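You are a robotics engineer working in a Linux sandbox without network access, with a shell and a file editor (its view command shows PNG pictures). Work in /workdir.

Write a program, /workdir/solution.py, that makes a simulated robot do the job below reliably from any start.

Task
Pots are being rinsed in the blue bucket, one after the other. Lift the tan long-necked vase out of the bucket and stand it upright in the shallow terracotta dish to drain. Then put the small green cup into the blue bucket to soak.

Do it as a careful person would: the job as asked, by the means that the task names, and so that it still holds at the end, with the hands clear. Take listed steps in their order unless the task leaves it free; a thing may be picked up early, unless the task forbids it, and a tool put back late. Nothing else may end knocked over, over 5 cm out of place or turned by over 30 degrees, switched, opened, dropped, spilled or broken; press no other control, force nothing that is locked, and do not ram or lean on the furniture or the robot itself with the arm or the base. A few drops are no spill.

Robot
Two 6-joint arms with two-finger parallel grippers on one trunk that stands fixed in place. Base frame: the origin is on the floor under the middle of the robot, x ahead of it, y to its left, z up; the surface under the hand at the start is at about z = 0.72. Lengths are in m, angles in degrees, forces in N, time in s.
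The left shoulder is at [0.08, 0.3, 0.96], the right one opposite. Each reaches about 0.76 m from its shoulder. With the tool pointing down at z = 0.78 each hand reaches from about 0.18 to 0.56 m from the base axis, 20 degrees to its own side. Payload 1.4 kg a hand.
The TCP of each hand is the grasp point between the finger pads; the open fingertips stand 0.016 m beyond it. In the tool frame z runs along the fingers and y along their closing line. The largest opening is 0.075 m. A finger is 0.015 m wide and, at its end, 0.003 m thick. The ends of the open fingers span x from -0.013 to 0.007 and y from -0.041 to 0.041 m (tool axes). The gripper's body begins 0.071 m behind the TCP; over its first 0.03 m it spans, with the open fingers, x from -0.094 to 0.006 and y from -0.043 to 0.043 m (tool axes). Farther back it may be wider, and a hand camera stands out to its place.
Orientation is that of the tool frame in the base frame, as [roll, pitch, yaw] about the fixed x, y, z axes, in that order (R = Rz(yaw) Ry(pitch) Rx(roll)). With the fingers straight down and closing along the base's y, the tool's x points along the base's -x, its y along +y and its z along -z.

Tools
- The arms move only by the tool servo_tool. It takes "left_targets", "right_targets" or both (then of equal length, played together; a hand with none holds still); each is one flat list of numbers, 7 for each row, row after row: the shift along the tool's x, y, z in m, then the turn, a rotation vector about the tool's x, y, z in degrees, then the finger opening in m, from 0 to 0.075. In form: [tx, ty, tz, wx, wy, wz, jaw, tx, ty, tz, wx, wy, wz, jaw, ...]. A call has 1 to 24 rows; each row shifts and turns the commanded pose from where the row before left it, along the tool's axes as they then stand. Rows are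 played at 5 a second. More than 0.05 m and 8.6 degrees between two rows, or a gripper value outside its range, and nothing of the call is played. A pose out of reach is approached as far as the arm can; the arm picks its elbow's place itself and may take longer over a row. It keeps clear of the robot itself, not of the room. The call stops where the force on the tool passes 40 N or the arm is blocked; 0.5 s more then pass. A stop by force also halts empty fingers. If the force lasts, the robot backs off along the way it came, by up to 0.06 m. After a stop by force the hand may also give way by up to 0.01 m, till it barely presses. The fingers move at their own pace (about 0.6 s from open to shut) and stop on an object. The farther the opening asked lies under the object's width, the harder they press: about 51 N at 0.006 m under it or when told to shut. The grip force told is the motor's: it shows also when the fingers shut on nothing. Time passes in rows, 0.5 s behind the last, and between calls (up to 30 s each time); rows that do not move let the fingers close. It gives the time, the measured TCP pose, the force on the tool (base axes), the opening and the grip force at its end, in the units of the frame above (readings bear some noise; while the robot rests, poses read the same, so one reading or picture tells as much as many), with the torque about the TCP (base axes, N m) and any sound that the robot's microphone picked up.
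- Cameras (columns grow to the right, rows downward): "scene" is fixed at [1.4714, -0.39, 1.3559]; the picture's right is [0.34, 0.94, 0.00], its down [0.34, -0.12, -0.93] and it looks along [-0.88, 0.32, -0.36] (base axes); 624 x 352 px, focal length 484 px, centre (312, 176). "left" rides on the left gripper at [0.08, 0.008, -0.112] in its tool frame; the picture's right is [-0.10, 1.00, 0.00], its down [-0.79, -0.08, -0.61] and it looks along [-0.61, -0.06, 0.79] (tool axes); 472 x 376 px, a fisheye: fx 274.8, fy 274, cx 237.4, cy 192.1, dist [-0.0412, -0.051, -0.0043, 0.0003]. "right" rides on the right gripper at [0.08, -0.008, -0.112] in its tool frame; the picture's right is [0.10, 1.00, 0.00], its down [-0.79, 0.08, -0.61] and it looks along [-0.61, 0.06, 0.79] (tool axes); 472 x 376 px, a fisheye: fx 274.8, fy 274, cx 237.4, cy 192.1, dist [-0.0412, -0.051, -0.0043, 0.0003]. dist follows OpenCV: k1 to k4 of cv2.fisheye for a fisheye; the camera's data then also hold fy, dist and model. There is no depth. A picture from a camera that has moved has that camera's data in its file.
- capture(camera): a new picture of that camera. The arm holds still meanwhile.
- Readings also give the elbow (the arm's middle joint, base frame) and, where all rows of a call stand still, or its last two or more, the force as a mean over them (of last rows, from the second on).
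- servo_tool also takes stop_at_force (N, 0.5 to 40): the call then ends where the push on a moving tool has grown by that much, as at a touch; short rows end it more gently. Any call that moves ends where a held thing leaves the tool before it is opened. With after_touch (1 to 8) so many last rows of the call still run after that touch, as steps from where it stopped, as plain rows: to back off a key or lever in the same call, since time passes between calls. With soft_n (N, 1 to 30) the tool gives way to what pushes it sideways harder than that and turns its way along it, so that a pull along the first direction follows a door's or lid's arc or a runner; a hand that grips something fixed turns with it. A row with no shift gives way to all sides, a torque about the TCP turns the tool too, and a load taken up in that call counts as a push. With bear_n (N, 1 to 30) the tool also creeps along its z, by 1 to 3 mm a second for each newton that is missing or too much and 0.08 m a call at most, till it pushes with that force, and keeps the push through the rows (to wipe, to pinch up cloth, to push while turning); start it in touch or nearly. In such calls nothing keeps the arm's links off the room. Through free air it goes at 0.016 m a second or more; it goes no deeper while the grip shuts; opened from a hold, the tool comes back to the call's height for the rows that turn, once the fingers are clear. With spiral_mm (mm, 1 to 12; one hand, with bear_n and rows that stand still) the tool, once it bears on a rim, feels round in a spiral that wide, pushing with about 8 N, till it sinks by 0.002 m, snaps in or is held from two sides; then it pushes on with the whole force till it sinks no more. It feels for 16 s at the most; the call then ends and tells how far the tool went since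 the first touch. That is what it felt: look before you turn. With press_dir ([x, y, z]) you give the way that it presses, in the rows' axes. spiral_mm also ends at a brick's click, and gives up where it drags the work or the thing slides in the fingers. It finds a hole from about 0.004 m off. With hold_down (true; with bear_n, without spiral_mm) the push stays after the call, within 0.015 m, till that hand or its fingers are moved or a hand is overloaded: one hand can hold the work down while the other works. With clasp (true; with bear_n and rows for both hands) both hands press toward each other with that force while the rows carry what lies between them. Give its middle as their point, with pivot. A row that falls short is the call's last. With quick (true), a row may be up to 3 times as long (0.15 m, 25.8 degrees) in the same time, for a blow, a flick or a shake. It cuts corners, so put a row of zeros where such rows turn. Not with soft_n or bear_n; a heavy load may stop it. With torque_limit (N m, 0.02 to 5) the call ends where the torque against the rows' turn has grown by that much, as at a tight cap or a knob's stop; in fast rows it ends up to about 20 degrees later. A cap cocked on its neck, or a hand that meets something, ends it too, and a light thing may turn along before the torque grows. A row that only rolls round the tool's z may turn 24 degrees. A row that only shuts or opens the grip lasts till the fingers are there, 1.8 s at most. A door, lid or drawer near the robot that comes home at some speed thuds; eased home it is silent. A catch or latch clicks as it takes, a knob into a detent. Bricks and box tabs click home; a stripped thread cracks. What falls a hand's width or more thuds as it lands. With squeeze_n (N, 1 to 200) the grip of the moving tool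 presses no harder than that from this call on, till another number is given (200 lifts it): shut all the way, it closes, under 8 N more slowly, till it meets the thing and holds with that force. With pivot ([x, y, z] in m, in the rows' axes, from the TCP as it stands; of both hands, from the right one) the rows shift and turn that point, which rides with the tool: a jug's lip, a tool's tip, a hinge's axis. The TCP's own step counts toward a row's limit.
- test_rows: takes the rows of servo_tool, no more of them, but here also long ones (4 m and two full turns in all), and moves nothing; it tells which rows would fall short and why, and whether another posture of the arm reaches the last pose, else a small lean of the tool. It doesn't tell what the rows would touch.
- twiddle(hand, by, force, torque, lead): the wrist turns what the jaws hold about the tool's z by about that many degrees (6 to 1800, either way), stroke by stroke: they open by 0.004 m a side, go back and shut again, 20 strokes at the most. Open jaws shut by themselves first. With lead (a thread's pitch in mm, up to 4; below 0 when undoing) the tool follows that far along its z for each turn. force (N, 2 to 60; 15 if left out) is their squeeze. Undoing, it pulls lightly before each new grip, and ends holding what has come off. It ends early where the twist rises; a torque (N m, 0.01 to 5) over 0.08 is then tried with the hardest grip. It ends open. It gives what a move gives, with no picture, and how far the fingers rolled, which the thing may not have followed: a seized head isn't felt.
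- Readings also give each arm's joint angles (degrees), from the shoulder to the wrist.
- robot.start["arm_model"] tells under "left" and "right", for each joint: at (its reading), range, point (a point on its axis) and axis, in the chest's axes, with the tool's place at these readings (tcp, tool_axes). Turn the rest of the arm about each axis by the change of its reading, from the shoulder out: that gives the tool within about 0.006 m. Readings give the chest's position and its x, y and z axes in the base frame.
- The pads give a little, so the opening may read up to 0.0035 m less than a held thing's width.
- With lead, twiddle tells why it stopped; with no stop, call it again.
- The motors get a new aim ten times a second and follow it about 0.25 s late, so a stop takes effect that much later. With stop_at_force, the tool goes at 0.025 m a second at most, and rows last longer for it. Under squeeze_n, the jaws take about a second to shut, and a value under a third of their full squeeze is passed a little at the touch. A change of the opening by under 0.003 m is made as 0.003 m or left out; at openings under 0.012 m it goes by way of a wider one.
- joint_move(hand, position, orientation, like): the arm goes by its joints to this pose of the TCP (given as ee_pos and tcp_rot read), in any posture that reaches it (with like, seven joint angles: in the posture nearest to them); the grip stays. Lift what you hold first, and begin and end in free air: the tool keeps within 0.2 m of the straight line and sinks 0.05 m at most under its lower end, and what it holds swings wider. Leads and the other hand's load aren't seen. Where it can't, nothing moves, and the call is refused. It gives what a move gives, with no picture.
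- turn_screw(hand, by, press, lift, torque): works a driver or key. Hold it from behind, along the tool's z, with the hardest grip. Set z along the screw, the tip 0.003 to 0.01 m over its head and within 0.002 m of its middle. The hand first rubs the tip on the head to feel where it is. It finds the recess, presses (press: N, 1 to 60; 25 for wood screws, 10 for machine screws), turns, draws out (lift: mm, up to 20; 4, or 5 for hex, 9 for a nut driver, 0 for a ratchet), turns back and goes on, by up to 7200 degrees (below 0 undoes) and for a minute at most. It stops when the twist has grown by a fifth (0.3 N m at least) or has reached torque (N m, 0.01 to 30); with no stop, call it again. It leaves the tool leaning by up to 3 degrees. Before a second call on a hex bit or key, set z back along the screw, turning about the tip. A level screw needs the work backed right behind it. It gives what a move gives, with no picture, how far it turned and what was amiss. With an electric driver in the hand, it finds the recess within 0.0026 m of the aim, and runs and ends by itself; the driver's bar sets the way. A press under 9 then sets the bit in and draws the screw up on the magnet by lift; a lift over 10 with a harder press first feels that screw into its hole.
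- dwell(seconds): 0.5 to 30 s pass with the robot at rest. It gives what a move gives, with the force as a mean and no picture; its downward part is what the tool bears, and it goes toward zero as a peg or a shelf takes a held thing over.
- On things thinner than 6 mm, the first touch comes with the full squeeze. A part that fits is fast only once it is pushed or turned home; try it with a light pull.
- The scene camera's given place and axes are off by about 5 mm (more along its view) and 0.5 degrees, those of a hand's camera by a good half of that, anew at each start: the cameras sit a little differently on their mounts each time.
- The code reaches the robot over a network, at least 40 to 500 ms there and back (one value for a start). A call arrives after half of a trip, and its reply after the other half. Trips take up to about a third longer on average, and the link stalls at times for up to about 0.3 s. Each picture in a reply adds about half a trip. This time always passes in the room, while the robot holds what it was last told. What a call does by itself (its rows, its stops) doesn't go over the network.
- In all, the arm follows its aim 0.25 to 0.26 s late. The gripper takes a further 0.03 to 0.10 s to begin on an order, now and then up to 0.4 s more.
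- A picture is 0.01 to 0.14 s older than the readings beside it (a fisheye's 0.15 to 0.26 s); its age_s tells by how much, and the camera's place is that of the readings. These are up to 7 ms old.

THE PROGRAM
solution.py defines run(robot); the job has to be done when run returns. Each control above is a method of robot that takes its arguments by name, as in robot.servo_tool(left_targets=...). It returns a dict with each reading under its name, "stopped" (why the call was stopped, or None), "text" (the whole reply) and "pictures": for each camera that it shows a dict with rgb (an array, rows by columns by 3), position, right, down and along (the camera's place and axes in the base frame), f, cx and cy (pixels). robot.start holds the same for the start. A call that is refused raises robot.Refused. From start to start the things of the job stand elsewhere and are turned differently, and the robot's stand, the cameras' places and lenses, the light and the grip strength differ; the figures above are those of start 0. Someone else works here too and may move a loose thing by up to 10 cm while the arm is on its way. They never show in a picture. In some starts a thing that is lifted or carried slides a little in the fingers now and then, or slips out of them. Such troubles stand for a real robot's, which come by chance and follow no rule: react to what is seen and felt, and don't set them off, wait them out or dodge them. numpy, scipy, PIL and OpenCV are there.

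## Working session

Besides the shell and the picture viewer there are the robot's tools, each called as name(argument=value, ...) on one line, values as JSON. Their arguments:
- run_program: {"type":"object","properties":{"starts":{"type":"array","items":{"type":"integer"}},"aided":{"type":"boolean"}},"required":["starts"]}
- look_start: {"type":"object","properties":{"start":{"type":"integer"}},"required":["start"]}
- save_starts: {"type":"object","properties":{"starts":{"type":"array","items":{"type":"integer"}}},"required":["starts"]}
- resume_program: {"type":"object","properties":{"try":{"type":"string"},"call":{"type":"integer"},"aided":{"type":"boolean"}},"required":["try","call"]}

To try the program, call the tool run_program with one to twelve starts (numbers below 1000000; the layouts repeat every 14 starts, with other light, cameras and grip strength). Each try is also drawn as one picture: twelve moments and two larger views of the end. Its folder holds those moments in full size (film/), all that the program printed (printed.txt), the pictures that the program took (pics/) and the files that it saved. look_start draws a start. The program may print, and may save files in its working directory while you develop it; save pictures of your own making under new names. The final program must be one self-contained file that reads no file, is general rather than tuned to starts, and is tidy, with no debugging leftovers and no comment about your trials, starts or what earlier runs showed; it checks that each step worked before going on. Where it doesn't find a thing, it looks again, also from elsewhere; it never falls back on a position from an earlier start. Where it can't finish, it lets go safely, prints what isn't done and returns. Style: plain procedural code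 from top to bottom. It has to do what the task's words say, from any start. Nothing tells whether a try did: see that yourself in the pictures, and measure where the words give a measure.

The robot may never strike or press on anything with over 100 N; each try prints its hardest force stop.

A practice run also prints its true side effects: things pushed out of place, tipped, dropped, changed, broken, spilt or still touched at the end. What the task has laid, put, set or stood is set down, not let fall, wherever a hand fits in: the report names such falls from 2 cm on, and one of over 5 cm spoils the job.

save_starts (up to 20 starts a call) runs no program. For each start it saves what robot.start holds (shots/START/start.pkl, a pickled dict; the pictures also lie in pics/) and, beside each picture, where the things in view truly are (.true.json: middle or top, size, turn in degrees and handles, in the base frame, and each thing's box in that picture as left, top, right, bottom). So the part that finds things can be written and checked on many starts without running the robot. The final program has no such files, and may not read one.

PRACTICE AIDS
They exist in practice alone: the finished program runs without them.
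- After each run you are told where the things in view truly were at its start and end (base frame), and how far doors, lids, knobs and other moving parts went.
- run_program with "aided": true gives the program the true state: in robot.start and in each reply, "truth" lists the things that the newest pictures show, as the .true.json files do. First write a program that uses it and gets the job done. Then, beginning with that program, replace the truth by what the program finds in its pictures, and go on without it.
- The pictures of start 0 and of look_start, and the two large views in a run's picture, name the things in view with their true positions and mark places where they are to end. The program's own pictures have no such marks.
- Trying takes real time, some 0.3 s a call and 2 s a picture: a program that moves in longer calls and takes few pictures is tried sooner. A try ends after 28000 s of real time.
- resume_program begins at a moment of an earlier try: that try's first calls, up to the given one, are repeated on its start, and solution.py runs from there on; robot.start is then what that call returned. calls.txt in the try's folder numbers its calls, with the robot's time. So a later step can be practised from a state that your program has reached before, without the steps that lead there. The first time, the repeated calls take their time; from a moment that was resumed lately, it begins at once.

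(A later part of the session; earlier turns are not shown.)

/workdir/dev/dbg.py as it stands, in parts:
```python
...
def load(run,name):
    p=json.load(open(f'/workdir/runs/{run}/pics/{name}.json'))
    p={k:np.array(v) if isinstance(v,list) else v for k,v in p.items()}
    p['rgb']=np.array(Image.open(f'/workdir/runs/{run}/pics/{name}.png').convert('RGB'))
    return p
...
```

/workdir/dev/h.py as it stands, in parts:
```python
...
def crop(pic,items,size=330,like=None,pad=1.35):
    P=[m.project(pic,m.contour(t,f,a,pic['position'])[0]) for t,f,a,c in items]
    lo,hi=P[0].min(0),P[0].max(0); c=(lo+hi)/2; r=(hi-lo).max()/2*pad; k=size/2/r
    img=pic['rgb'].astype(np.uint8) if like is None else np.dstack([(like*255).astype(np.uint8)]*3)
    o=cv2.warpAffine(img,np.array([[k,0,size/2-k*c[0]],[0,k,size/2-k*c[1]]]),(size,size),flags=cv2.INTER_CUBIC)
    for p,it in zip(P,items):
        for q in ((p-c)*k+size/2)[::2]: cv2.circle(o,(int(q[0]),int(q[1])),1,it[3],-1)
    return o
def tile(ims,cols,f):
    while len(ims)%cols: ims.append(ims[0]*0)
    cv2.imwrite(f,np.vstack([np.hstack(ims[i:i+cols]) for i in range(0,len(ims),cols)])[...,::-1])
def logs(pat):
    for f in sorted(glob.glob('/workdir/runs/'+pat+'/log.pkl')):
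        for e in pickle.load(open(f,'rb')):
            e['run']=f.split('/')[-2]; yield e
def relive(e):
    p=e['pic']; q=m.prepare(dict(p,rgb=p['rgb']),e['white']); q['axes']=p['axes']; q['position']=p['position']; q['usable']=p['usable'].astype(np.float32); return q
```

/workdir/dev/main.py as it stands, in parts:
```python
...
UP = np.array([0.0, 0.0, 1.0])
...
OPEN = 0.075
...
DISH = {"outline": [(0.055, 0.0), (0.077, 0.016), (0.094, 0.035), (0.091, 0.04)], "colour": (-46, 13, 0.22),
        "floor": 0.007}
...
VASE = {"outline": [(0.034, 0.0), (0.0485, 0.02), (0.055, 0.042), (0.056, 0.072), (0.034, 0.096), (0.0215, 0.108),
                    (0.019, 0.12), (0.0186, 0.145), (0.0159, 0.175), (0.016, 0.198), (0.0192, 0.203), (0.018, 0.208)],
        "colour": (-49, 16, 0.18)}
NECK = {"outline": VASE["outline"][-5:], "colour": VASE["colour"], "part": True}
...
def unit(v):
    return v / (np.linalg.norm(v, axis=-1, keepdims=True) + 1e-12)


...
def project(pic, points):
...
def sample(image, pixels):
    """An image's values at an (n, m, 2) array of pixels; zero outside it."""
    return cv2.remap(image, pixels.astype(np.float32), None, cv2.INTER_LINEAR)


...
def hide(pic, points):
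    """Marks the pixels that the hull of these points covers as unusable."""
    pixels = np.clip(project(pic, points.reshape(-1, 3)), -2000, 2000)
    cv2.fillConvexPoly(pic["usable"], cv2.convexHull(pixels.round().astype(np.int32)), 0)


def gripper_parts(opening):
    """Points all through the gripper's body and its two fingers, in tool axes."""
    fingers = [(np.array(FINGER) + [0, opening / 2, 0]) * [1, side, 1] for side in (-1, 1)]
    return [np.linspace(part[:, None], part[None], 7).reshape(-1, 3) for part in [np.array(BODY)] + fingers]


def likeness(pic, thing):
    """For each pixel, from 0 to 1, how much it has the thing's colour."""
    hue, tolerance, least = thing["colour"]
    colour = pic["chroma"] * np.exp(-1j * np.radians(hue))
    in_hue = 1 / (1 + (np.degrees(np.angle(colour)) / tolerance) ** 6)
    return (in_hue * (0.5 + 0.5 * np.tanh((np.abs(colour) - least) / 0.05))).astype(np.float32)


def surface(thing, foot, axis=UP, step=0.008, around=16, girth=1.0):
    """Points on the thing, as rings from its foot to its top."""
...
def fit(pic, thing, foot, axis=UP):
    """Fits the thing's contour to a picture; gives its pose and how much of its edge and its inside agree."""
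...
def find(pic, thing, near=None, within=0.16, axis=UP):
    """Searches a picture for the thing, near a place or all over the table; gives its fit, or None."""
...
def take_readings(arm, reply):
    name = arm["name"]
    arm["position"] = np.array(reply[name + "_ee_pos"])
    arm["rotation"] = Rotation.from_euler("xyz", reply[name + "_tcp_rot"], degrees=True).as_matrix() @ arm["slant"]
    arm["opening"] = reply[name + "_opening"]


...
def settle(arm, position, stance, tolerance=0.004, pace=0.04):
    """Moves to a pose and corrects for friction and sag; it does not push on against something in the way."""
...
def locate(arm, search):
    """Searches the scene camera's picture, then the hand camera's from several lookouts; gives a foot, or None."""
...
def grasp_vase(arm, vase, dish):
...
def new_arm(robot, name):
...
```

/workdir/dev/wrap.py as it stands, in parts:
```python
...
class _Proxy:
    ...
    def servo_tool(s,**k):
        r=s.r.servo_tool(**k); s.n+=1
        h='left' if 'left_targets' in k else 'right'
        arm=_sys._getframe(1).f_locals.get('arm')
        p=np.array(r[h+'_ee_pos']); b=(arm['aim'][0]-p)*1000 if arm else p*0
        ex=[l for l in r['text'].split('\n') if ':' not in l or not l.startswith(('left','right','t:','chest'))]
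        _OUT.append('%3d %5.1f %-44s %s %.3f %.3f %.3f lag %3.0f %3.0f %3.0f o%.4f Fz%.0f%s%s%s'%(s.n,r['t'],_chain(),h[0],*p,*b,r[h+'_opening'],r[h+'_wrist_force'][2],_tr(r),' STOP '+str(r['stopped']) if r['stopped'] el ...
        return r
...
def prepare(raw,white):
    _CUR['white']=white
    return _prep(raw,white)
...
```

resume_program(try="011_start23", call=14, aided=true)

```text
start 23: the program ran to its end; ended at 27 s after 11 calls; force stops 0; side effects: neck vase is still touched; something was spilt; picture: runs/015_start23/film.png
truly, at the start (base frame, m): long-necked vase middle [0.442, -0.032, 0.829], turned -90.0 degrees; terracotta dish middle [0.571, 0.198, 0.74], turned -57.0 degrees; green cup middle [0.612, -0.182, 0.751], turned 45.0 degrees; small slop tub middle [0.442, -0.03, 0.795], turned -90.0 degrees; wooden rib middle [0.425, -0.449, 0.723], turned -90.0 degrees; rubber kidney rib middle [0.621, -0.282, 0.723], turned -110.0 degrees; wooden modeling stick middle [0.587, -0.44, 0.724], turned -85.0 degrees; water pail middle [0.728, 0.358, 0.907], turned -90.0 degrees; banding wheel head middle [0.722, -0.47, 0.796], turned to -0.0 degrees (shut 0.0, open 360.0); banding wheel middle [0.722, -0.47, 0.749], turned -90.0 degrees; throwing sponge middle [0.68, -0.04, 0.732]; wheel speed knob middle [0.722, 0.565, 0.836], turned to 0.0 degrees (shut 0.0, open 200.0)
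truly, at the end (base frame, m): long-necked vase middle [0.455, -0.05, 0.832], turned -100.0 degrees; terracotta dish middle [0.571, 0.198, 0.74], turned -57.0 degrees; green cup middle [0.612, -0.182, 0.751], turned 45.0 degrees; small slop tub middle [0.458, -0.056, 0.795], turned -93.0 degrees; wooden rib middle [0.425, -0.449, 0.723], turned -90.0 degrees; rubber kidney rib middle [0.621, -0.282, 0.723], turned -110.0 degrees; wooden modeling stick middle [0.587, -0.44, 0.724], turned -85.0 degrees; throwing sponge middle [0.68, -0.04, 0.732]; banding wheel head middle [0.722, -0.47, 0.796], turned to -0.0 degrees (shut 0.0, open 360.0); banding wheel middle [0.722, -0.47, 0.749], turned -90.0 degrees; small porcelain lump middle [0.8, 0.101, 0.75]
truly, parts that move: banding wheel head turns from 0 (shut) to 360 (open) degrees: -0 at the start, -0 to -0 on the way, -0 at the end; wheel speed knob turns from 0 (shut) to 200 (open) degrees: 0 at the start, 0 to 0 on the way, 0 at the end
start 15.1 [0.4462, -0.0297, 0.8834] [179.8, 58.4, 139.1] 0.0749 0.0  long [0.442, -0.032] z0.722 t2 y-90 smal [0.442, -0.03] z0.720 t0 y-90
0.06 16.3 [0.4471, -0.0302, 0.885] [179.9, 58.9, 138.9] 0.06 0.0  long [0.442, -0.032] z0.722 t2 y-90 smal [0.442, -0.03] z0.720 t0 y-90
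0.05 17.5 [0.4471, -0.0303, 0.8849] [179.9, 58.9, 138.9] 0.0499 0.1  long [0.442, -0.032] z0.722 t2 y-90 smal [0.442, -0.03] z0.720 t0 y-90
0.046 18.4 [0.4471, -0.0303, 0.8849] [179.9, 58.9, 138.9] 0.0461 0.1  long [0.442, -0.032] z0.722 t2 y-90 smal [0.442, -0.03] z0.720 t0 y-90
0.042 19.4 [0.4473, -0.0302, 0.885] [179.8, 58.9, 138.9] 0.042 0.1  long [0.437, -0.032] z0.722 t2 y-90 smal [0.442, -0.03] z0.720 t0 y-90
0.038 20.3 [0.4473, -0.0301, 0.885] [179.8, 58.9, 138.9] 0.0379 0.1  long [0.438, -0.031] z0.722 t2 y-89 smal [0.442, -0.03] z0.720 t0 y-90
0.034 21.8 [0.45, -0.032, 0.8882] [179.5, 59.9, 138.4] 0.0362 21.5  long [0.454, -0.05] z0.715 t11 y-100 smal [0.458, -0.056] z0.720 t0 y-93
0.03 22.8 [0.4498, -0.0321, 0.888] [179.4, 59.9, 138.4] 0.0358 50.9  long [0.455, -0.05] z0.715 t11 y-100 smal [0.458, -0.056] z0.720 t0 y-93
0.0 23.7 [0.4498, -0.0321, 0.888] [179.4, 59.9, 138.4] 0.0358 51.3  long [0.455, -0.05] z0.715 t11 y-100 smal [0.458, -0.056] z0.720 t0 y-93
rest 24.6 [0.4499, -0.0321, 0.8881] [179.4, 59.9, 138.4] 0.036 52.4  long [0.455, -0.05] z0.715 t11 y-100 smal [0.458, -0.056] z0.720 t0 y-93
rest 25.6 [0.4499, -0.0321, 0.8881] [179.4, 59.9, 138.4] 0.036 52.4  long [0.455, -0.05] z0.715 t11 y-100 smal [0.458, -0.056] z0.720 t0 y-93
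rest 26.6 [0.4499, -0.0321, 0.8881] [179.4, 59.9, 138.4] 0.036 52.1  long [0.455, -0.05] z0.715 t11 y-100 smal [0.458, -0.056] z0.720 t0 y-93
```

```bash
cd /workdir && cat > solution.py <<'E'
def show(tag,r):
    s=''
    for t in r.get('truth') or []:
        if t['name'] in('long-necked vase','small slop tub'): s+=' %s z%.3f t%d y%d'%(t['centre'][:3],t['foot_top_z'][0],t['tilt'],t['yaw'])
    print(tag,r.get('t'),r.get('left_ee_pos'),r.get('left_opening'),r.get('left_grip_force'),r.get('left_wrist_force'),s,[l for l in r['text'].split('\n') if 'sound' in l or 'hear' in l])
def run(robot):
    for sq in (3,6,12,25,200):
        show(sq,robot.servo_tool(left_targets=[0,0,0,0,0,0,0]*3,squeeze_n=sq))
    for i in range(3):
        show('open',robot.servo_tool(left_targets=[0,0,0,0,0,0,0.06]*2))
        show('shut',robot.servo_tool(left_targets=[0,0,0,0,0,0,0]*2))
E
```

```text
(no output)
```

resume_program(try="011_start23", call=14, aided=true)

```text
start 23: the program ran to its end; ended at 31 s after 11 calls; force stops 0; side effects: neck vase is still touched; picture: runs/016_start23/film.png
truly, at the start (base frame, m): long-necked vase middle [0.442, -0.032, 0.829], turned -90.0 degrees; terracotta dish middle [0.571, 0.198, 0.74], turned -57.0 degrees; green cup middle [0.612, -0.182, 0.751], turned 45.0 degrees; small slop tub middle [0.442, -0.03, 0.795], turned -90.0 degrees; wooden rib middle [0.425, -0.449, 0.723], turned -90.0 degrees; rubber kidney rib middle [0.621, -0.282, 0.723], turned -110.0 degrees; wooden modeling stick middle [0.587, -0.44, 0.724], turned -85.0 degrees; water pail middle [0.728, 0.358, 0.907], turned -90.0 degrees; banding wheel head middle [0.722, -0.47, 0.796], turned to -0.0 degrees (shut 0.0, open 360.0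); banding wheel middle [0.722, -0.47, 0.749], turned -90.0 degrees; throwing sponge middle [0.68, -0.04, 0.732]; wheel speed knob middle [0.722, 0.565, 0.836], turned to 0.0 degrees (shut 0.0, open 200.0)
truly, at the end (base frame, m): long-necked vase middle [0.44, -0.035, 0.829], turned -89.0 degrees; terracotta dish middle [0.571, 0.198, 0.74], turned -57.0 degrees; green cup middle [0.612, -0.182, 0.751], turned 45.0 degrees; small slop tub middle [0.442, -0.03, 0.795], turned -90.0 degrees; wooden rib middle [0.425, -0.449, 0.723], turned -90.0 degrees; rubber kidney rib middle [0.621, -0.282, 0.723], turned -110.0 degrees; wooden modeling stick middle [0.587, -0.44, 0.724], turned -85.0 degrees; throwing sponge middle [0.68, -0.04, 0.732]; banding wheel head middle [0.722, -0.47, 0.796], turned to -0.0 degrees (shut 0.0, open 360.0); banding wheel middle [0.722, -0.47, 0.749], turned -90.0 degrees; small porcelain lump middle [0.8, 0.101, 0.75]
truly, parts that move: banding wheel head turns from 0 (shut) to 360 (open) degrees: -0 at the start, -0 to -0 on the way, -0 at the end; wheel speed knob turns from 0 (shut) to 200 (open) degrees: 0 at the start, 0 to 0 on the way, 0 at the end
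3 19.1 [0.4476, -0.03, 0.885] 0.0353 5.5 [-1.2, 1.4, 2.1]  [0.439, -0.035, 0.829] z0.723 t2 y-89 [0.442, -0.03, 0.795] z0.720 t0 y-90 []
6 20.3 [0.4476, -0.03, 0.885] 0.0353 5.6 [-1.2, 1.7, 0.3]  [0.439, -0.035, 0.829] z0.723 t2 y-89 [0.442, -0.03, 0.795] z0.720 t0 y-90 []
12 21.4 [0.448, -0.0297, 0.8851] 0.0353 10.5 [-3.1, 2.2, 0.6]  [0.439, -0.035, 0.829] z0.722 t2 y-89 [0.442, -0.03, 0.795] z0.720 t0 y-90 []
25 22.6 [0.4479, -0.03, 0.8853] 0.035 25.4 [-0.6, 0.6, 0.5]  [0.439, -0.035, 0.829] z0.723 t2 y-89 [0.442, -0.03, 0.795] z0.720 t0 y-90 []
200 23.7 [0.4478, -0.0301, 0.8853] 0.0348 51.3 [0.0, -0.2, 1.1]  [0.439, -0.035, 0.829] z0.723 t2 y-89 [0.442, -0.03, 0.795] z0.720 t0 y-90 []
open 24.9 [0.4477, -0.0301, 0.8852] 0.06 0.1 [0.0, 0.5, 1.2]  [0.439, -0.035, 0.829] z0.722 t2 y-89 [0.442, -0.03, 0.795] z0.720 t0 y-90 []
shut 26.0 [0.4482, -0.0299, 0.8852] 0.0348 52.8 [0.6, -0.3, 1.2]  [0.439, -0.035, 0.829] z0.722 t2 y-89 [0.442, -0.03, 0.795] z0.720 t0 y-90 []
open 27.2 [0.4479, -0.0301, 0.8852] 0.06 0.1 [0.3, 0.3, 0.6]  [0.439, -0.035, 0.829] z0.722 t2 y-89 [0.442, -0.03, 0.795] z0.720 t0 y-90 []
shut 28.4 [0.4479, -0.0302, 0.8852] 0.0348 53.2 [-0.4, 0.6, 1.2]  [0.439, -0.035, 0.829] z0.722 t2 y-89 [0.442, -0.03, 0.795] z0.720 t0 y-90 []
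open 29.5 [0.4478, -0.0303, 0.8851] 0.06 0.1 [-0.2, -0.4, 0.8]  [0.44, -0.035, 0.829] z0.722 t3 y-89 [0.442, -0.03, 0.795] z0.720 t0 y-90 []
shut 30.7 [0.4479, -0.0301, 0.8851] 0.0348 52.7 [-1.0, 0.3, 0.9]  [0.44, -0.035, 0.829] z0.722 t3 y-89 [0.442, -0.03, 0.795] z0.720 t0 y-90 []
```

```bash
cd /workdir && cat > dev/t_close.py <<'E'

class _Stop(Exception): pass
def run(robot):
    out=open('res.txt','w'); T={}
    class P:
        start=robot.start
        def servo_tool(s,**k): return s.note(robot.servo_tool(**k))
        def capture(s,**k): return s.note(robot.capture(**k))
        def note(s,r):
            for t in r.get('truth') or []: T[t['name']]=t
            return r
    p=P(); arm=new_arm(p,'left')
    dish=locate(arm,lambda pic:find(pic,DISH)); vase=locate(arm,find_vase)
    global set_jaw
    sj=set_jaw
    def stop(a,o):
        if o==0: raise _Stop
        sj(a,o)
    set_jaw=stop
    try: grasp_vase(arm,vase,dish)
    except _Stop: pass
    tub=lambda:np.array(T['small slop tub']['centre']); V=lambda:T['long-necked vase']
    rel=arm['position']-tub(); rel[:2]+=[0,0.004]; st=arm['stance']; side=np.cross(UP,st[0]); rng=np.random.default_rng(int(robot.start['left_ee_pos'][0]*1e4))
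    for k in range(32):
        off=rng.uniform(0.001,0.005)*(1 if k%2 else -1)
        settle(arm,tub()+rel+off*side,st,0.002,0.02)
        var=['direct','gentle'][(k//2)%2]; t0=tub(); v0=np.array(V()['centre']); tilt0=V()['tilt']
        rows=lambda o,n=3:[0,0,0,0,0,0,o]*n
        if var=='gentle': p.servo_tool(left_targets=rows(0),squeeze_n=3)
        t1=tub()
        r=p.servo_tool(left_targets=rows(0,4),squeeze_n=200); t2=tub(); v2=np.array(V()['centre']); tilt2=V()['tilt']
        take_readings(arm,p.servo_tool(left_targets=rows(OPEN,4))); t3=tub()
        n=lambda a:int(round(np.linalg.norm(a)*1000))
        print(var,'off %d'%(off*1000),'tub',n(t1-t0),n(t2-t1),n(t3-t2),'vase',n(v2-v0),'t',tilt0,tilt2,V()['tilt'],'z',V()['centre'][2],file=out,flush=True)
        if V()['tilt']>7: break
E
cat dev/main.py dev/t_close.py > solution.py
```

```text
(no output)
```

run_program(starts=[23,30,22,28], aided=true)

```text
start 23: the program ran to its end; ended at 177 s after 110 calls; force stops 0; side effects: spilled 19 ml or g; something was spilt; picture: runs/017_start23/film.png
truly, at the start (base frame, m): long-necked vase middle [0.442, -0.032, 0.829], turned -90.0 degrees; terracotta dish middle [0.571, 0.198, 0.74], turned -57.0 degrees; green cup middle [0.612, -0.182, 0.751], turned 45.0 degrees; small slop tub middle [0.442, -0.03, 0.795], turned -90.0 degrees; wooden rib middle [0.425, -0.449, 0.723], turned -90.0 degrees; rubber kidney rib middle [0.621, -0.282, 0.723], turned -110.0 degrees; wooden modeling stick middle [0.587, -0.44, 0.724], turned -85.0 degrees; water pail middle [0.728, 0.358, 0.907], turned -90.0 degrees; banding wheel head middle [0.722, -0.47, 0.796], turned to -0.0 degrees (shut 0.0, open 360.0); banding wheel middle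 [0.722, -0.47, 0.749], turned -90.0 degrees; throwing sponge middle [0.68, -0.04, 0.732]; wheel speed knob middle [0.722, 0.565, 0.836], turned to 0.0 degrees (shut 0.0, open 200.0)
truly, at the end (base frame, m): long-necked vase middle [0.419, -0.041, 0.836], turned -54.0 degrees; terracotta dish middle [0.571, 0.198, 0.74], turned -57.0 degrees; green cup middle [0.612, -0.182, 0.751], turned 45.0 degrees; small slop tub middle [0.417, -0.054, 0.796], turned -89.0 degrees; wooden rib middle [0.425, -0.449, 0.723], turned -90.0 degrees; rubber kidney rib middle [0.621, -0.282, 0.723], turned -110.0 degrees; wooden modeling stick middle [0.587, -0.44, 0.724], turned -85.0 degrees; throwing sponge middle [0.68, -0.04, 0.732]; banding wheel head middle [0.722, -0.47, 0.796], turned to -0.0 degrees (shut 0.0, open 360.0); banding wheel middle [0.722, -0.47, 0.749], turned -90.0 degrees; small porcelain lump middle [0.8, 0.101, 0.75]
truly, parts that move: banding wheel head turns from 0 (shut) to 360 (open) degrees: -0 at the start, -0 to -0 on the way, -0 at the end; wheel speed knob turns from 0 (shut) to 200 (open) degrees: 0 at the start, 0 to 0 on the way, 0 at the end

start 30: the program ran to its end; ended at 26 s after 20 calls; force stops 0; side effects: spilled 3 ml or g; something was spilt; picture: runs/017_start30/film.png
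truly, at the start (base frame, m): long-necked vase middle [0.45, 0.017, 0.829], turned -90.0 degrees; terracotta dish middle [0.404, 0.234, 0.74], turned -30.0 degrees; green cup middle [0.583, -0.138, 0.751], turned -8.0 degrees; small slop tub middle [0.45, 0.019, 0.795], turned -90.0 degrees; wooden rib middle [0.433, -0.4, 0.723], turned -90.0 degrees; wooden modeling stick middle [0.595, -0.391, 0.724], turned -85.0 degrees; water pail middle [0.678, 0.358, 0.907], turned -90.0 degrees; rubber kidney rib middle [0.629, -0.233, 0.723], turned -110.0 degrees; banding wheel head middle [0.73, -0.421, 0.796], turned to -0.0 degrees (shut 0.0, open 360.0); throwing sponge middle [0.63, -0.04, 0.732]; wheel speed knob middle [0.672, 0.565, 0.836], turned to 0.0 degrees (shut 0.0, open 200.0); banding wheel middle [0.73, -0.421, 0.749], turned -90.0 degrees; small porcelain lump middle [0.75, 0.101, 0.75]; wheel direction switch middle [0.653, 0.647, 0.828], turned to 14.0 degrees (shut 14.0, open -14.0)
truly, at the end (base frame, m): long-necked vase middle [0.476, 0.003, 0.832], turned -116.0 degrees; terracotta dish middle [0.404, 0.234, 0.74], turned -30.0 degrees; green cup middle [0.583, -0.138, 0.751], turned -8.0 degrees; small slop tub middle [0.459, 0.016, 0.795], turned -95.0 degrees; wooden rib middle [0.433, -0.4, 0.723], turned -90.0 degrees; throwing sponge middle [0.63, -0.04, 0.732]; wooden modeling stick middle [0.595, -0.391, 0.724], turned -85.0 degrees; rubber kidney rib middle [0.629, -0.233, 0.723], turned -110.0 degrees; small porcelain lump middle [0.75, 0.101, 0.75]; banding wheel head middle [0.73, -0.421, 0.796], turned to -0.0 degrees (shut 0.0, open 360.0); banding wheel middle [0.73, -0.421, 0.749], turned -90.0 degrees; water pail middle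 [0.678, 0.358, 0.907], turned -90.0 degrees
truly, parts that move: banding wheel head turns from 0 (shut) to 360 (open) degrees: -0 at the start, -0 to -0 on the way, -0 at the end; wheel speed knob turns from 0 (shut) to 200 (open) degrees: 0 at the start, 0 to 0 on the way, 0 at the end; wheel direction switch turns from 14 (shut) to -14 (open) degrees: 14 at the start, 14 to 14 on the way, 14 at the end

start 22: the program ran to its end; ended at 250 s after 156 calls; force stops 0; side effects: none; picture: runs/017_start22/film.png
truly, at the start (base frame, m): long-necked vase middle [0.441, -0.032, 0.829], turned -90.0 degrees; terracotta dish middle [0.465, 0.188, 0.74], turned -29.0 degrees; green cup middle [0.68, -0.141, 0.751], turned 72.0 degrees; small slop tub middle [0.441, -0.03, 0.795], turned -90.0 degrees; wooden rib middle [0.424, -0.449, 0.723], turned -90.0 degrees; rubber kidney rib middle [0.62, -0.282, 0.723], turned -110.0 degrees; wooden modeling stick middle [0.586, -0.44, 0.724], turned -85.0 degrees; water pail middle [0.728, 0.358, 0.907], turned -90.0 degrees; banding wheel head middle [0.721, -0.47, 0.796], turned to -0.0 degrees (shut 0.0, open 360.0); banding wheel middle [0.721, -0.47, 0.749], turned -90.0 degrees; throwing sponge middle [0.68, -0.04, 0.732]; wheel speed knob middle [0.722, 0.565, 0.836], turned to 0.0 degrees (shut 0.0, open 200.0)
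truly, at the end (base frame, m): long-necked vase middle [0.439, -0.027, 0.829], turned -91.0 degrees; terracotta dish middle [0.465, 0.188, 0.74], turned -29.0 degrees; green cup middle [0.68, -0.141, 0.751], turned 72.0 degrees; small slop tub middle [0.441, -0.03, 0.795], turned -90.0 degrees; wooden rib middle [0.424, -0.449, 0.723], turned -90.0 degrees; rubber kidney rib middle [0.62, -0.282, 0.723], turned -110.0 degrees; wooden modeling stick middle [0.586, -0.44, 0.724], turned -85.0 degrees; throwing sponge middle [0.68, -0.04, 0.732]; banding wheel head middle [0.721, -0.47, 0.796], turned to -0.0 degrees (shut 0.0, open 360.0); small porcelain lump middle [0.8, 0.101, 0.75]
truly, parts that move: banding wheel head turns from 0 (shut) to 360 (open) degrees: -0 at the start, -0 to -0 on the way, -0 at the end; wheel speed knob turns from 0 (shut) to 200 (open) degrees: 0 at the start, 0 to 0 on the way, 0 at the end

start 28: the program ran to its end; ended at 314 s after 144 calls; force stops 0; side effects: none; picture: runs/017_start28/film.png
truly, at the start (base frame, m): long-necked vase middle [0.439, -0.032, 0.829], turned -90.0 degrees; terracotta dish middle [0.471, 0.285, 0.74], turned -75.0 degrees; green cup middle [0.608, -0.14, 0.751], turned -13.0 degrees; small slop tub middle [0.439, -0.03, 0.795], turned -90.0 degrees; wooden rib middle [0.422, -0.449, 0.723], turned -90.0 degrees; rubber kidney rib middle [0.618, -0.282, 0.723], turned -110.0 degrees; wooden modeling stick middle [0.584, -0.44, 0.724], turned -85.0 degrees; water pail middle [0.728, 0.358, 0.907], turned -90.0 degrees; banding wheel head middle [0.719, -0.47, 0.796], turned to -0.0 degrees (shut 0.0, open 360.0); banding wheel middle [0.719, -0.47, 0.749],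 turned -90.0 degrees; throwing sponge middle [0.68, -0.04, 0.732]; wheel speed knob middle [0.722, 0.565, 0.836], turned to 0.0 degrees (shut 0.0, open 200.0)
truly, at the end (base frame, m): long-necked vase middle [0.439, -0.032, 0.829], turned -90.0 degrees; terracotta dish middle [0.471, 0.285, 0.74], turned -75.0 degrees; green cup middle [0.608, -0.14, 0.751], turned -13.0 degrees; small slop tub middle [0.439, -0.03, 0.795], turned -90.0 degrees; wooden rib middle [0.422, -0.449, 0.723], turned -90.0 degrees; rubber kidney rib middle [0.618, -0.282, 0.723], turned -110.0 degrees; wooden modeling stick middle [0.584, -0.44, 0.724], turned -85.0 degrees; throwing sponge middle [0.68, -0.04, 0.732]; banding wheel head middle [0.719, -0.47, 0.796], turned to -0.0 degrees (shut 0.0, open 360.0); banding wheel middle [0.719, -0.47, 0.749], turned -90.0 degrees; small porcelain lump middle [0.8, 0.101, 0.75]
truly, parts that move: banding wheel head turns from 0 (shut) to 360 (open) degrees: -0 at the start, -0 to -0 on the way, -0 at the end; wheel speed knob turns from 0 (shut) to 200 (open) degrees: 0 at the start, 0 to 0 on the way, 0 at the end
```

```bash
cd /workdir && for s in 23 30 22 28; do echo "== $s"; cut -c1,7- runs/017_start$s/res.txt | sed 's/ off//; s/ vase/ v/; s/ z 0.829//' | paste -sd'|' ; done
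```

```text
== 23
d -3 tub 0 0 0 v 4 t 2 3 3|d 1 tub 0 0 0 v 1 t 3 2 2|g -3 tub 0 0 0 v 2 t 2 3 3|g 2 tub 0 0 0 v 2 t 3 2 3|d -3 tub 0 0 0 v 2 t 3 3 3|d 2 tub 0 0 0 v 3 t 3 3 3|g -1 tub 0 0 0 v 1 t 3 3 3|g 2 tub 0 0 0 v 0 t 3 3 3|d -1 tub 0 0 0 v 0 t 3 3 3|d 1 tub 0 0 0 v 1 t 3 2 3|g -2 tub 0 0 0 v 1 t 3 3 3|g 2 tub 0 0 0 v 0 t 3 3 3|d -2 tub 0 0 0 v 0 t 3 3 3|d 2 tub 0 0 0 v 0 t 3 3 3|g -1 tub 0 0 0 v 0 t 3 3 3|g 4 tub 0 0 0 v 1 t 3 3 3|d -1 tub 0 0 0 v 0 t 3 2 2|d 4 tub 0 0 0 v 1 t 2 3 3|g -3 tub 0 0 0 v 2 t 3 2 2|g 3 tub 0 0 0 v 3 t 2 3 3|d -3 tub 0 0 0 v 4 t 3 2 2|d 4 tub 0 0 0 v 3 t 2 3 3|g -3 tub 0 0 0 v 2 t 3 2 3|g 4 tub 0 0 0 v 5 t 3 2 3|d -3 tub 0 14 20 v 10 t 3 2 14 z 0.834
== 30
d -3 tub 0 0 0 v 3 t 2 3 3|d 1 tub 0 1 9 v 2 t 3 2 27 z 0.832
== 22
d -4 tub 0 0 0 v 3 t 2 3 3|d 1 tub 0 0 0 v 3 t 3 2 3|g -4 tub 0 0 0 v 3 t 3 3 3|g 3 tub 0 0 0 v 5 t 3 2 2|d -1 tub 0 0 0 v 2 t 2 3 3|d 2 tub 0 0 0 v 1 t 3 2 2|g -2 tub 0 0 0 v 3 t 2 3 3|g 1 tub 0 0 0 v 2 t 3 2 2|d -1 tub 0 0 0 v 0 t 2 2 2|d 1 tub 0 0 0 v 0 t 2 2 2|g -1 tub 0 0 0 v 1 t 2 2 2|g 4 tub 0 0 0 v 3 t 2 2 2|d -4 tub 0 0 0 v 6 t 2 3 3|d 1 tub 0 0 0 v 4 t 3 2 2|g -3 tub 0 0 0 v 1 t 2 3 3|g 3 tub 0 0 0 v 4 t 3 2 2|d -4 tub 0 0 0 v 3 t 2 3 3|d 2 tub 0 0 0 v 2 t 3 2 2|g -3 tub 0 0 0 v 4 t 2 3 3|g 3 tub 0 0 0 v 5 t 3 3 3|d -1 tub 0 0 0 v 4 t 3 3 3|d 3 tub 0 0 0 v 2 t 3 2 2|g -2 tub 0 0 0 v 4 t 2 3 3|g 1 tub 0 0 0 v 3 t 3 3 3|d -4 tub 0 0 0 v 4 t 3 3 3|d 4 tub 0 0 0 v 5 t 3 2 2|g -3 tub 0 0 0 v 5 t 2 3 2|g 4 tub 0 0 0 v 4 t 2 2 3 z 0.83|d -4 tub 0 0 0 v 5 t 3 4 3 z 0.83|d 3 tub 0 0 0 v 2 t 3 3 3|g -4 tub 0 0 0 v 4 t 3 4 3 z 0.83|g 3 tub 0 0 0 v 4 t 3 2 3
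== 28
d -1 tub 0 0 0 v 0 t 2 2 2|d 1 tub 0 0 0 v 0 t 2 2 2|g -3 tub 0 0 0 v 0 t 2 2 2|g 2 tub 0 0 0 v 0 t 2 2 2|d -1 tub 0 0 0 v 0 t 2 2 2|d 3 tub 0 0 0 v 0 t 2 2 2|g -4 tub 0 0 0 v 0 t 2 2 2|g 4 tub 0 0 0 v 0 t 2 2 2|d -2 tub 0 0 0 v 0 t 2 2 2|d 1 tub 0 0 0 v 0 t 2 2 2|g -1 tub 0 0 0 v 0 t 2 2 2|g 3 tub 0 0 0 v 0 t 2 2 2|d -3 tub 0 0 0 v 0 t 2 2 2|d 2 tub 0 0 0 v 0 t 2 2 2|g -1 tub 0 0 0 v 0 t 2 2 2|g 3 tub 0 0 0 v 0 t 2 2 2|d -2 tub 0 0 0 v 0 t 2 2 2|d 1 tub 0 0 0 v 0 t 2 2 2|g -3 tub 0 0 0 v 0 t 2 2 2|g 2 tub 0 0 0 v 0 t 2 2 2|d -4 tub 0 0 0 v 0 t 2 2 2|d 3 tub 0 0 0 v 0 t 2 2 2|g -4 tub 0 0 0 v 0 t 2 2 2|g 1 tub 0 0 0 v 0 t 2 2 2|d -2 tub 0 0 0 v 0 t 2 2 2|d 4 tub 0 0 0 v 0 t 2 2 2|g -4 tub 0 0 0 v 0 t 2 2 2|g 3 tub 0 0 0 v 0 t 2 2 2|d -2 tub 0 0 0 v 0 t 2 2 2|d 1 tub 0 0 0 v 0 t 2 2 2|g -1 tub 0 0 0 v 0 t 2 2 2|g 1 tub 0 0 0 v 0 t 2 2 2
```

```bash
cd /workdir && for r in 011_start25 011_start28 011_start30 011_start22; do grep -B1 -E "grip NECK len 0.(2|18)" runs/$r/trace.txt | cut -c1-60 | tr -s ' ' | paste - - | head -2; done; sed -n '23p' runs/011_start25/calls.txt; ls runs/011_start25/pics | head -30 | paste -sd' '; cat runs/011_start25/pics/0*_left.json | tail -c 700
```

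```text
 23 lift/climb/watch_grip/watch_grip captu	 grip NECK len 0.2105 ax [ 1.5 -1.4] e0.58 f0.99 
--	 72 lift/climb/watch_grip/watch_grip captu
 45 stand_vase/watch_grip/watch_grip captu	 grip NECK len 0.2120 ax [ 0.2 -0.4] e0.47 f1.00 
 25 lift/climb/watch_grip/watch_grip captu	 grip NECK len 0.2083 ax [ 1.2 -1. ] e0.54 f1.00 
--	 66 lift/climb/watch_grip/watch_grip captu
 55 stand_vase/watch_grip/watch_grip captu	 grip NECK len 0.2054 ax [ 0.1 -0.1] e0.47 f0.99 
--	 58 stand_vase/watch_grip/watch_grip captu
23 35.1 s capture
000_left.json 000_left.png 000_right.json 000_right.png 000_scene.json 000_scene.png 001_scene.json 001_scene.png 002_scene.json 002_scene.png 004_left.json 004_left.png 005_scene.json 005_scene.png 010_left.json 010_left.png 012_left.json 012_left.png 016_left.json 016_left.png 027_left.json 027_left.png 041_scene.json 041_scene.png 042_scene.json 042_scene.png 044_left.json 044_left.png 046_scene.json 046_scene.png
4, -0.6654, 0.1443], "f": 274.8, "cx": 237.4, "cy": 192.1, "fy": 274.0, "dist": [-0.0412, -0.051, -0.0043, 0.0003], "model": "fisheye", "age_s": 0.229}{"position": [0.3492, 0.0635, 0.9139], "right": [0.6535, 0.7473, 0.1202], "down": [-0.1701, -0.0098, 0.9854], "along": [0.7376, -0.6644, 0.1207], "f": 274.8, "cx": 237.4, "cy": 192.1, "fy": 274.0, "dist": [-0.0412, -0.051, -0.0043, 0.0003], "model": "fisheye", "age_s": 0.201}{"position": [0.3519, 0.0605, 0.9357], "right": [0.6526, 0.7479, 0.121], "down": [-0.1853, 0.0027, 0.9827], "along": [0.7347, -0.6637, 0.1404], "f": 274.8, "cx": 237.4, "cy": 192.1, "fy": 274.0, "dist": [-0.0412, -0.051, -0.0043, 0.0003], "model": "fisheye", "age_s": 0.22}
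```

```bash
cd /workdir/dev && cat > e12.py <<'E'
from h import *
import re
def raw(f):
    j=json.load(open(f[:-4]+'.json')); j={k:(np.array(v) if isinstance(v,list) else v) for k,v in j.items()}; j['rgb']=cv2.imread(f)[...,::-1]; return j
def held_pics(run):
    """(call, picture with the gripper masked, TCP, rotation) of each watch on the neck"""
    L=open(f'/workdir/runs/{run}/trace.txt').read().split('\n'); files=sorted(glob.glob(f'/workdir/runs/{run}/pics/*_left.png'))[1:]
    white=next(e['white'] for e in logs(run) if e['cam']=='left'); k=0
    for i,l in enumerate(L):
        if 'capture left' in l:
            f=files[k]; k+=1
            if 'grip NECK' in L[i+1]:
                pic=m.prepare(raw(f),white)
                A=np.array([[-0.10,1,0],[-0.79,-0.08,-0.61],[-0.61,-0.06,0.79]]); U,_,V=np.linalg.svd(pic['axes'].T@A); R=U@V
                p=pic['position']-R@[0.08,0.008,-0.112]
                for part in m.gripper_parts(0.035): m.hide(pic,part@R.T+p)
                yield int(l.split()[0]),pic,p,R
if __name__=='__main__':
  ims=[]
  for run,n in (('011_start25',23),('011_start28',45),('011_start30',25),('011_start22',55)):
    for c,pic,p,R in held_pics(run):
        if c==n:
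            fits=[m.fit(pic,m.NECK,p-(0.17+s)*m.UP) for s in (0,0.012,0.024,0.036)]
            print(run,[(round((p-f['foot'])[2],3),round(f['edge'],2),round(float(f['fill']),2),round(f['doubt']*1e3,1)) for f in fits])
            it=[(m.NECK,fits[0]['foot'],fits[0]['axis'],(255,0,0)),(m.NECK,fits[3]['foot'],fits[3]['axis'],(0,255,0))]
            ims+=[crop(pic,it,330,pad=2),crop(pic,it,330,m.likeness(pic,m.NECK)*(0.4+0.6*pic['usable']),pad=2)]
  tile(ims,4,'/tmp/a.png')
E
python3 e12.py
```

```text
011_start25 [(np.float64(0.166), np.float64(0.78), 0.94, np.float64(12.3)), (np.float64(0.186), np.float64(0.5), 0.98, np.float64(5.6)), (np.float64(0.196), np.float64(0.49), 0.99, np.float64(3.6)), (np.float64(0.209), np.float64(0.57), 0.99, np.float64(6.0))]
011_start28 [(np.float64(0.174), np.float64(0.74), 0.99, np.float64(18.6)), (np.float64(0.185), np.float64(0.36), 0.99, np.float64(7.3)), (np.float64(0.191), np.float64(0.35), 1.0, np.float64(6.8)), (np.float64(0.213), np.float64(0.47), 1.0, np.float64(6.8))]
011_start30 [(np.float64(0.163), np.float64(0.64), 0.97, np.float64(13.9)), (np.float64(0.189), np.float64(0.43), 0.99, np.float64(4.3)), (np.float64(0.201), np.float64(0.55), 1.0, np.float64(7.2)), (np.float64(0.205), np.float64(0.54), 1.0, np.float64(6.4))]
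011_start22 [(np.float64(0.167), np.float64(0.31), 0.99, np.float64(12.0)), (np.float64(0.184), np.float64(0.3), 0.99, np.float64(7.6)), (np.float64(0.194), np.float64(0.29), 0.99, np.float64(5.8)), (np.float64(0.207), np.float64(0.48), 0.99, np.float64(4.1))]
```

View /tmp/a.png

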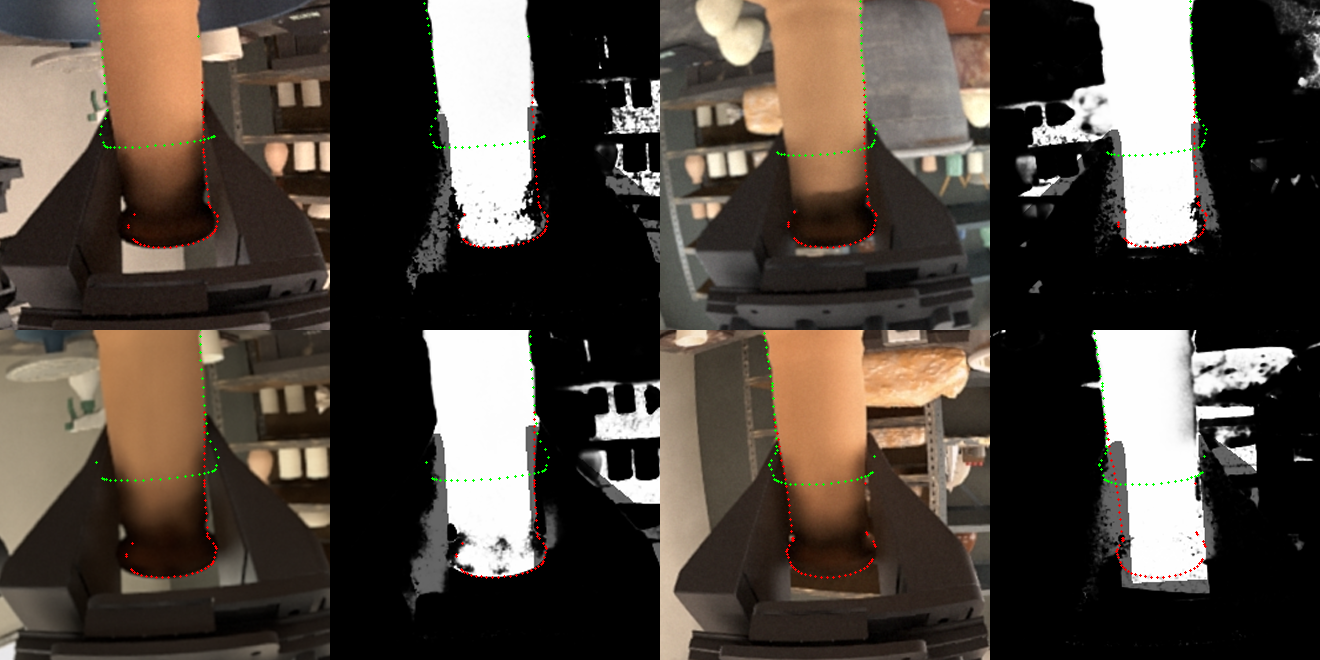

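```bash
cd /workdir/dev && cat > e13.py <<'E'
from e12 import *
from multiprocessing import Pool
def slide(pic,foot,axis):
    toward=m.unit(np.cross(axis,np.cross(pic['position']-foot,axis)))
    r,hh=m.VASE['outline'][-1]
    drops=np.arange(-0.012,0.045,0.0005)
    pts=foot+r*toward+np.outer(hh-drops,axis)[:,None]+np.outer(np.linspace(-0.005,0.005,7),np.cross(axis,toward))
    like=m.sample(m.likeness(pic,m.VASE)*pic['usable'],m.project(pic,pts)).mean(1)
    step=np.convolve(like,[1]*8+[-1]*8,'valid')/8
    return drops[8+step.argmax()],step.max()
def one(s):
    run=f'011_start{s}'; o=[]
    for c,pic,p,R in held_pics(run):
        fits=[m.fit(pic,m.NECK,p-(0.17+s)*m.UP) for s in (0,0.012,0.024,0.036)]
        L=np.array([(p-f['foot'])[2] for f in fits]); e=np.array([f['edge'] for f in fits]); ok=abs(L-0.169)<0.009
        d,q=slide(pic,p-0.17*m.UP,m.UP)
        o.append('%.0f/%.0f:%.0f(%.0f)'%(10*max(e[ok],default=0),10*max(e[~ok],default=0),d*1000,q*10))
    return run[-2:]+' '+' '.join(o[:22])
with Pool(6) as P: print('\n'.join(P.map(one,range(20,32))))
E
python3 e13.py
cat > e14.py <<'E'
from h import *
def stats(pic,th,f,a):
    px=m.project(pic,m.surface(th,f,a,0.003,48,0.8)); ok=m.sample(pic['usable'],px)>.99
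    c=m.sample(pic['chroma'].real.astype(np.float32),px)[ok]+1j*m.sample(pic['chroma'].imag.astype(np.float32),px)[ok]
    return '%s h%s s%s'%(pic.get('cam',''),np.percentile(np.degrees(np.angle(c*np.exp(-1j*np.radians(th['colour'][0]))))+th['colour'][0],[10,50,90]).round().astype(int),np.percentile(abs(c),[10,50]).round(2))
for s in range(20,32):
    done=set();o=[]
    for e in logs(f'011_start{s}'):
        k=(e['thing'],e['cam'])
        if e['res'] and k not in done and e['thing'] in('DISH',):
            done.add(k); o.append(e['cam']+stats(relive(e),getattr(m,e['thing']),e['res']['foot'],e['res']['axis'])+' w'+str(np.round(e['white'],2)))
    print(s,' | '.join(o))
E
python3 e14.py
```

```text
20 12/6:2(8) 10/6:2(9) 13/5:2(10) 12/6:2(9) 11/5:2(10) 12/5:2(10) 10/5:6(10) 10/5:6(9) 10/5:8(9) 10/4:8(9)
21 13/6:2(9) 14/6:2(9) 14/6:2(9) 15/6:2(9) 13/6:2(9) 13/5:2(9) 14/5:2(9) 13/6:2(9) 9/4:-5(8) 8/4:2(7)
22 11/6:-1(9) 11/6:-1(9) 11/5:-1(9) 11/5:-1(9) 11/5:-1(9) 11/6:-1(9) 12/5:-1(9) 11/5:-1(9) 3/5:-5(9) 3/4:-5(6) 10/6:1(9) 11/5:2(9) 10/5:2(9) 10/5:2(9) 10/5:2(9) 10/5:2(9) 10/5:2(9) 3/4:-5(9) 8/4:2(7) 10/6:2(9) 11/6:2(9) 11/5:2(9)
23 11/6:-1(9) 11/6:-1(9) 11/6:-1(9) 11/5:-1(9) 11/5:-1(9) 11/5:-1(9) 11/6:-1(9) 4/4:-4(9) 5/4:-3(8)
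24 9/6:2(9) 10/6:2(9) 10/5:2(9) 10/6:2(9) 10/6:2(9) 11/5:2(9) 10/6:2(9) 9/6:2(9) 7/3:-4(7) 8/5:2(7)
25 8/6:3(9) 7/6:1(9) 6/6:1(9)
26 11/7:1(9) 11/6:1(10) 12/5:1(9) 11/5:1(10) 12/5:1(9) 12/5:1(9) 12/5:1(9) 12/5:1(9) 7/4:-5(9) 7/4:-1(8)
27 9/6:2(7) 10/6:2(8) 10/6:2(8) 11/6:2(8) 11/5:2(8) 11/6:2(9) 11/6:2(9) 11/6:2(8) 5/3:-5(9) 7/5:1(7)
28 11/6:4(8) 10/5:4(8) 11/5:4(8) 11/5:3(9) 11/5:4(9) 11/5:3(9) 10/5:3(9) 11/5:3(9) 8/4:3(6) 7/5:3(9)
29 12/6:1(9) 13/6:1(9) 13/6:1(9) 13/6:1(9) 13/5:1(9) 13/6:1(9) 13/6:1(9) 12/4:1(9) 10/3:1(9)
30 10/5:0(6) 6/5:0(8) 8/6:4(6) 9/5:1(6) 10/5:2(8) 11/5:2(8) 12/5:2(8) 12/5:2(8) 12/6:2(9) 12/5:2(9) 11/6:2(8) 5/4:-4(9) 6/5:-2(8)
31 7/5:2(7) 9/5:2(9) 10/5:2(9) 10/5:2(9) 9/5:2(9) 9/4:2(9) 9/5:2(9) 10/5:2(9) 11/6:3(9)
20 scene h[-49 -46 -36] s[0.28 0.45] w(0.06-0.11j) | left h[-49 -48 -46] s[0.41 0.43] w(0.06-0.11j)
21 scene h[-58 -50 -43] s[0.29 0.44] w(0.07-0.12j) | left h[-63 -51 -43] s[0.26 0.41] w(0.08-0.09j)
22 scene h[-48 -46 -44] s[0.4  0.44] w(0.15-0.14j) | left h[-49 -48 -46] s[0.41 0.43] w(0.17-0.14j)
23 scene h[-49 -47 -45] s[0.42 0.46] w(0.06-0.07j) | left h[-49 -47 -46] s[0.42 0.44] w(0.1-0.08j)
24 scene h[-48 -45 -43] s[0.41 0.46] w(0.1-0.05j) | left h[-48 -45 -43] s[0.43 0.45] w(0.06-0.05j)
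25 scene h[-78 -49 -24] s[0.24 0.44] w(0.1-0.06j) | left h[-78 -58 -45] s[0.2  0.31] w(0.2-0.14j)
26 left h[-49 -47 -45] s[0.42 0.44] w(0.13-0.14j)
27 scene h[-48 -45 -42] s[0.4  0.44] w(0.08-0.07j) | left h[-49 -47 -44] s[0.44 0.47] w(0.06-0.04j)
28 scene h[-47 -45 -43] s[0.42 0.45] w(0.08-0.06j) | left h[-48 -46 -45] s[0.43 0.44] w(0.06-0.07j)
29 scene h[-57 -48 -20] s[0.17 0.38] w(0.1-0.12j) | left h[-70 -58 -47] s[0.19 0.26] w(0.14-0.17j)
30 scene h[-49 -46 -42] s[0.43 0.48] w(0.09-0.17j) | left h[-49 -48 -46] s[0.45 0.47] w(0.13-0.17j)
31 scene h[-47 -43 -39] s[0.41 0.45] w(0.11-0.1j) | left h[-47 -44 -42] s[0.41 0.44] w(0.12-0.11j)
```

```bash
cd /workdir/dev && cat > e15.py <<'E'
from h import *
ims=[]
for s in (25,29,21,26):
    done=set()
    for e in logs(f'011_start{s}'):
        k=(e['thing'],e['cam'])
        if k not in done and e['thing']=='DISH':
            done.add(k); pic=relive(e); f=np.array([*e['truth']['dish'][0][:2],0.72])
            it=[(m.DISH,f,m.UP,(255,0,0))]
            ims+=[crop(pic,it,300),crop(pic,it,300,m.likeness(pic,m.DISH))]
tile(ims,4,'/tmp/a.png')
E
python3 e15.py
```

```text
(no output)
```

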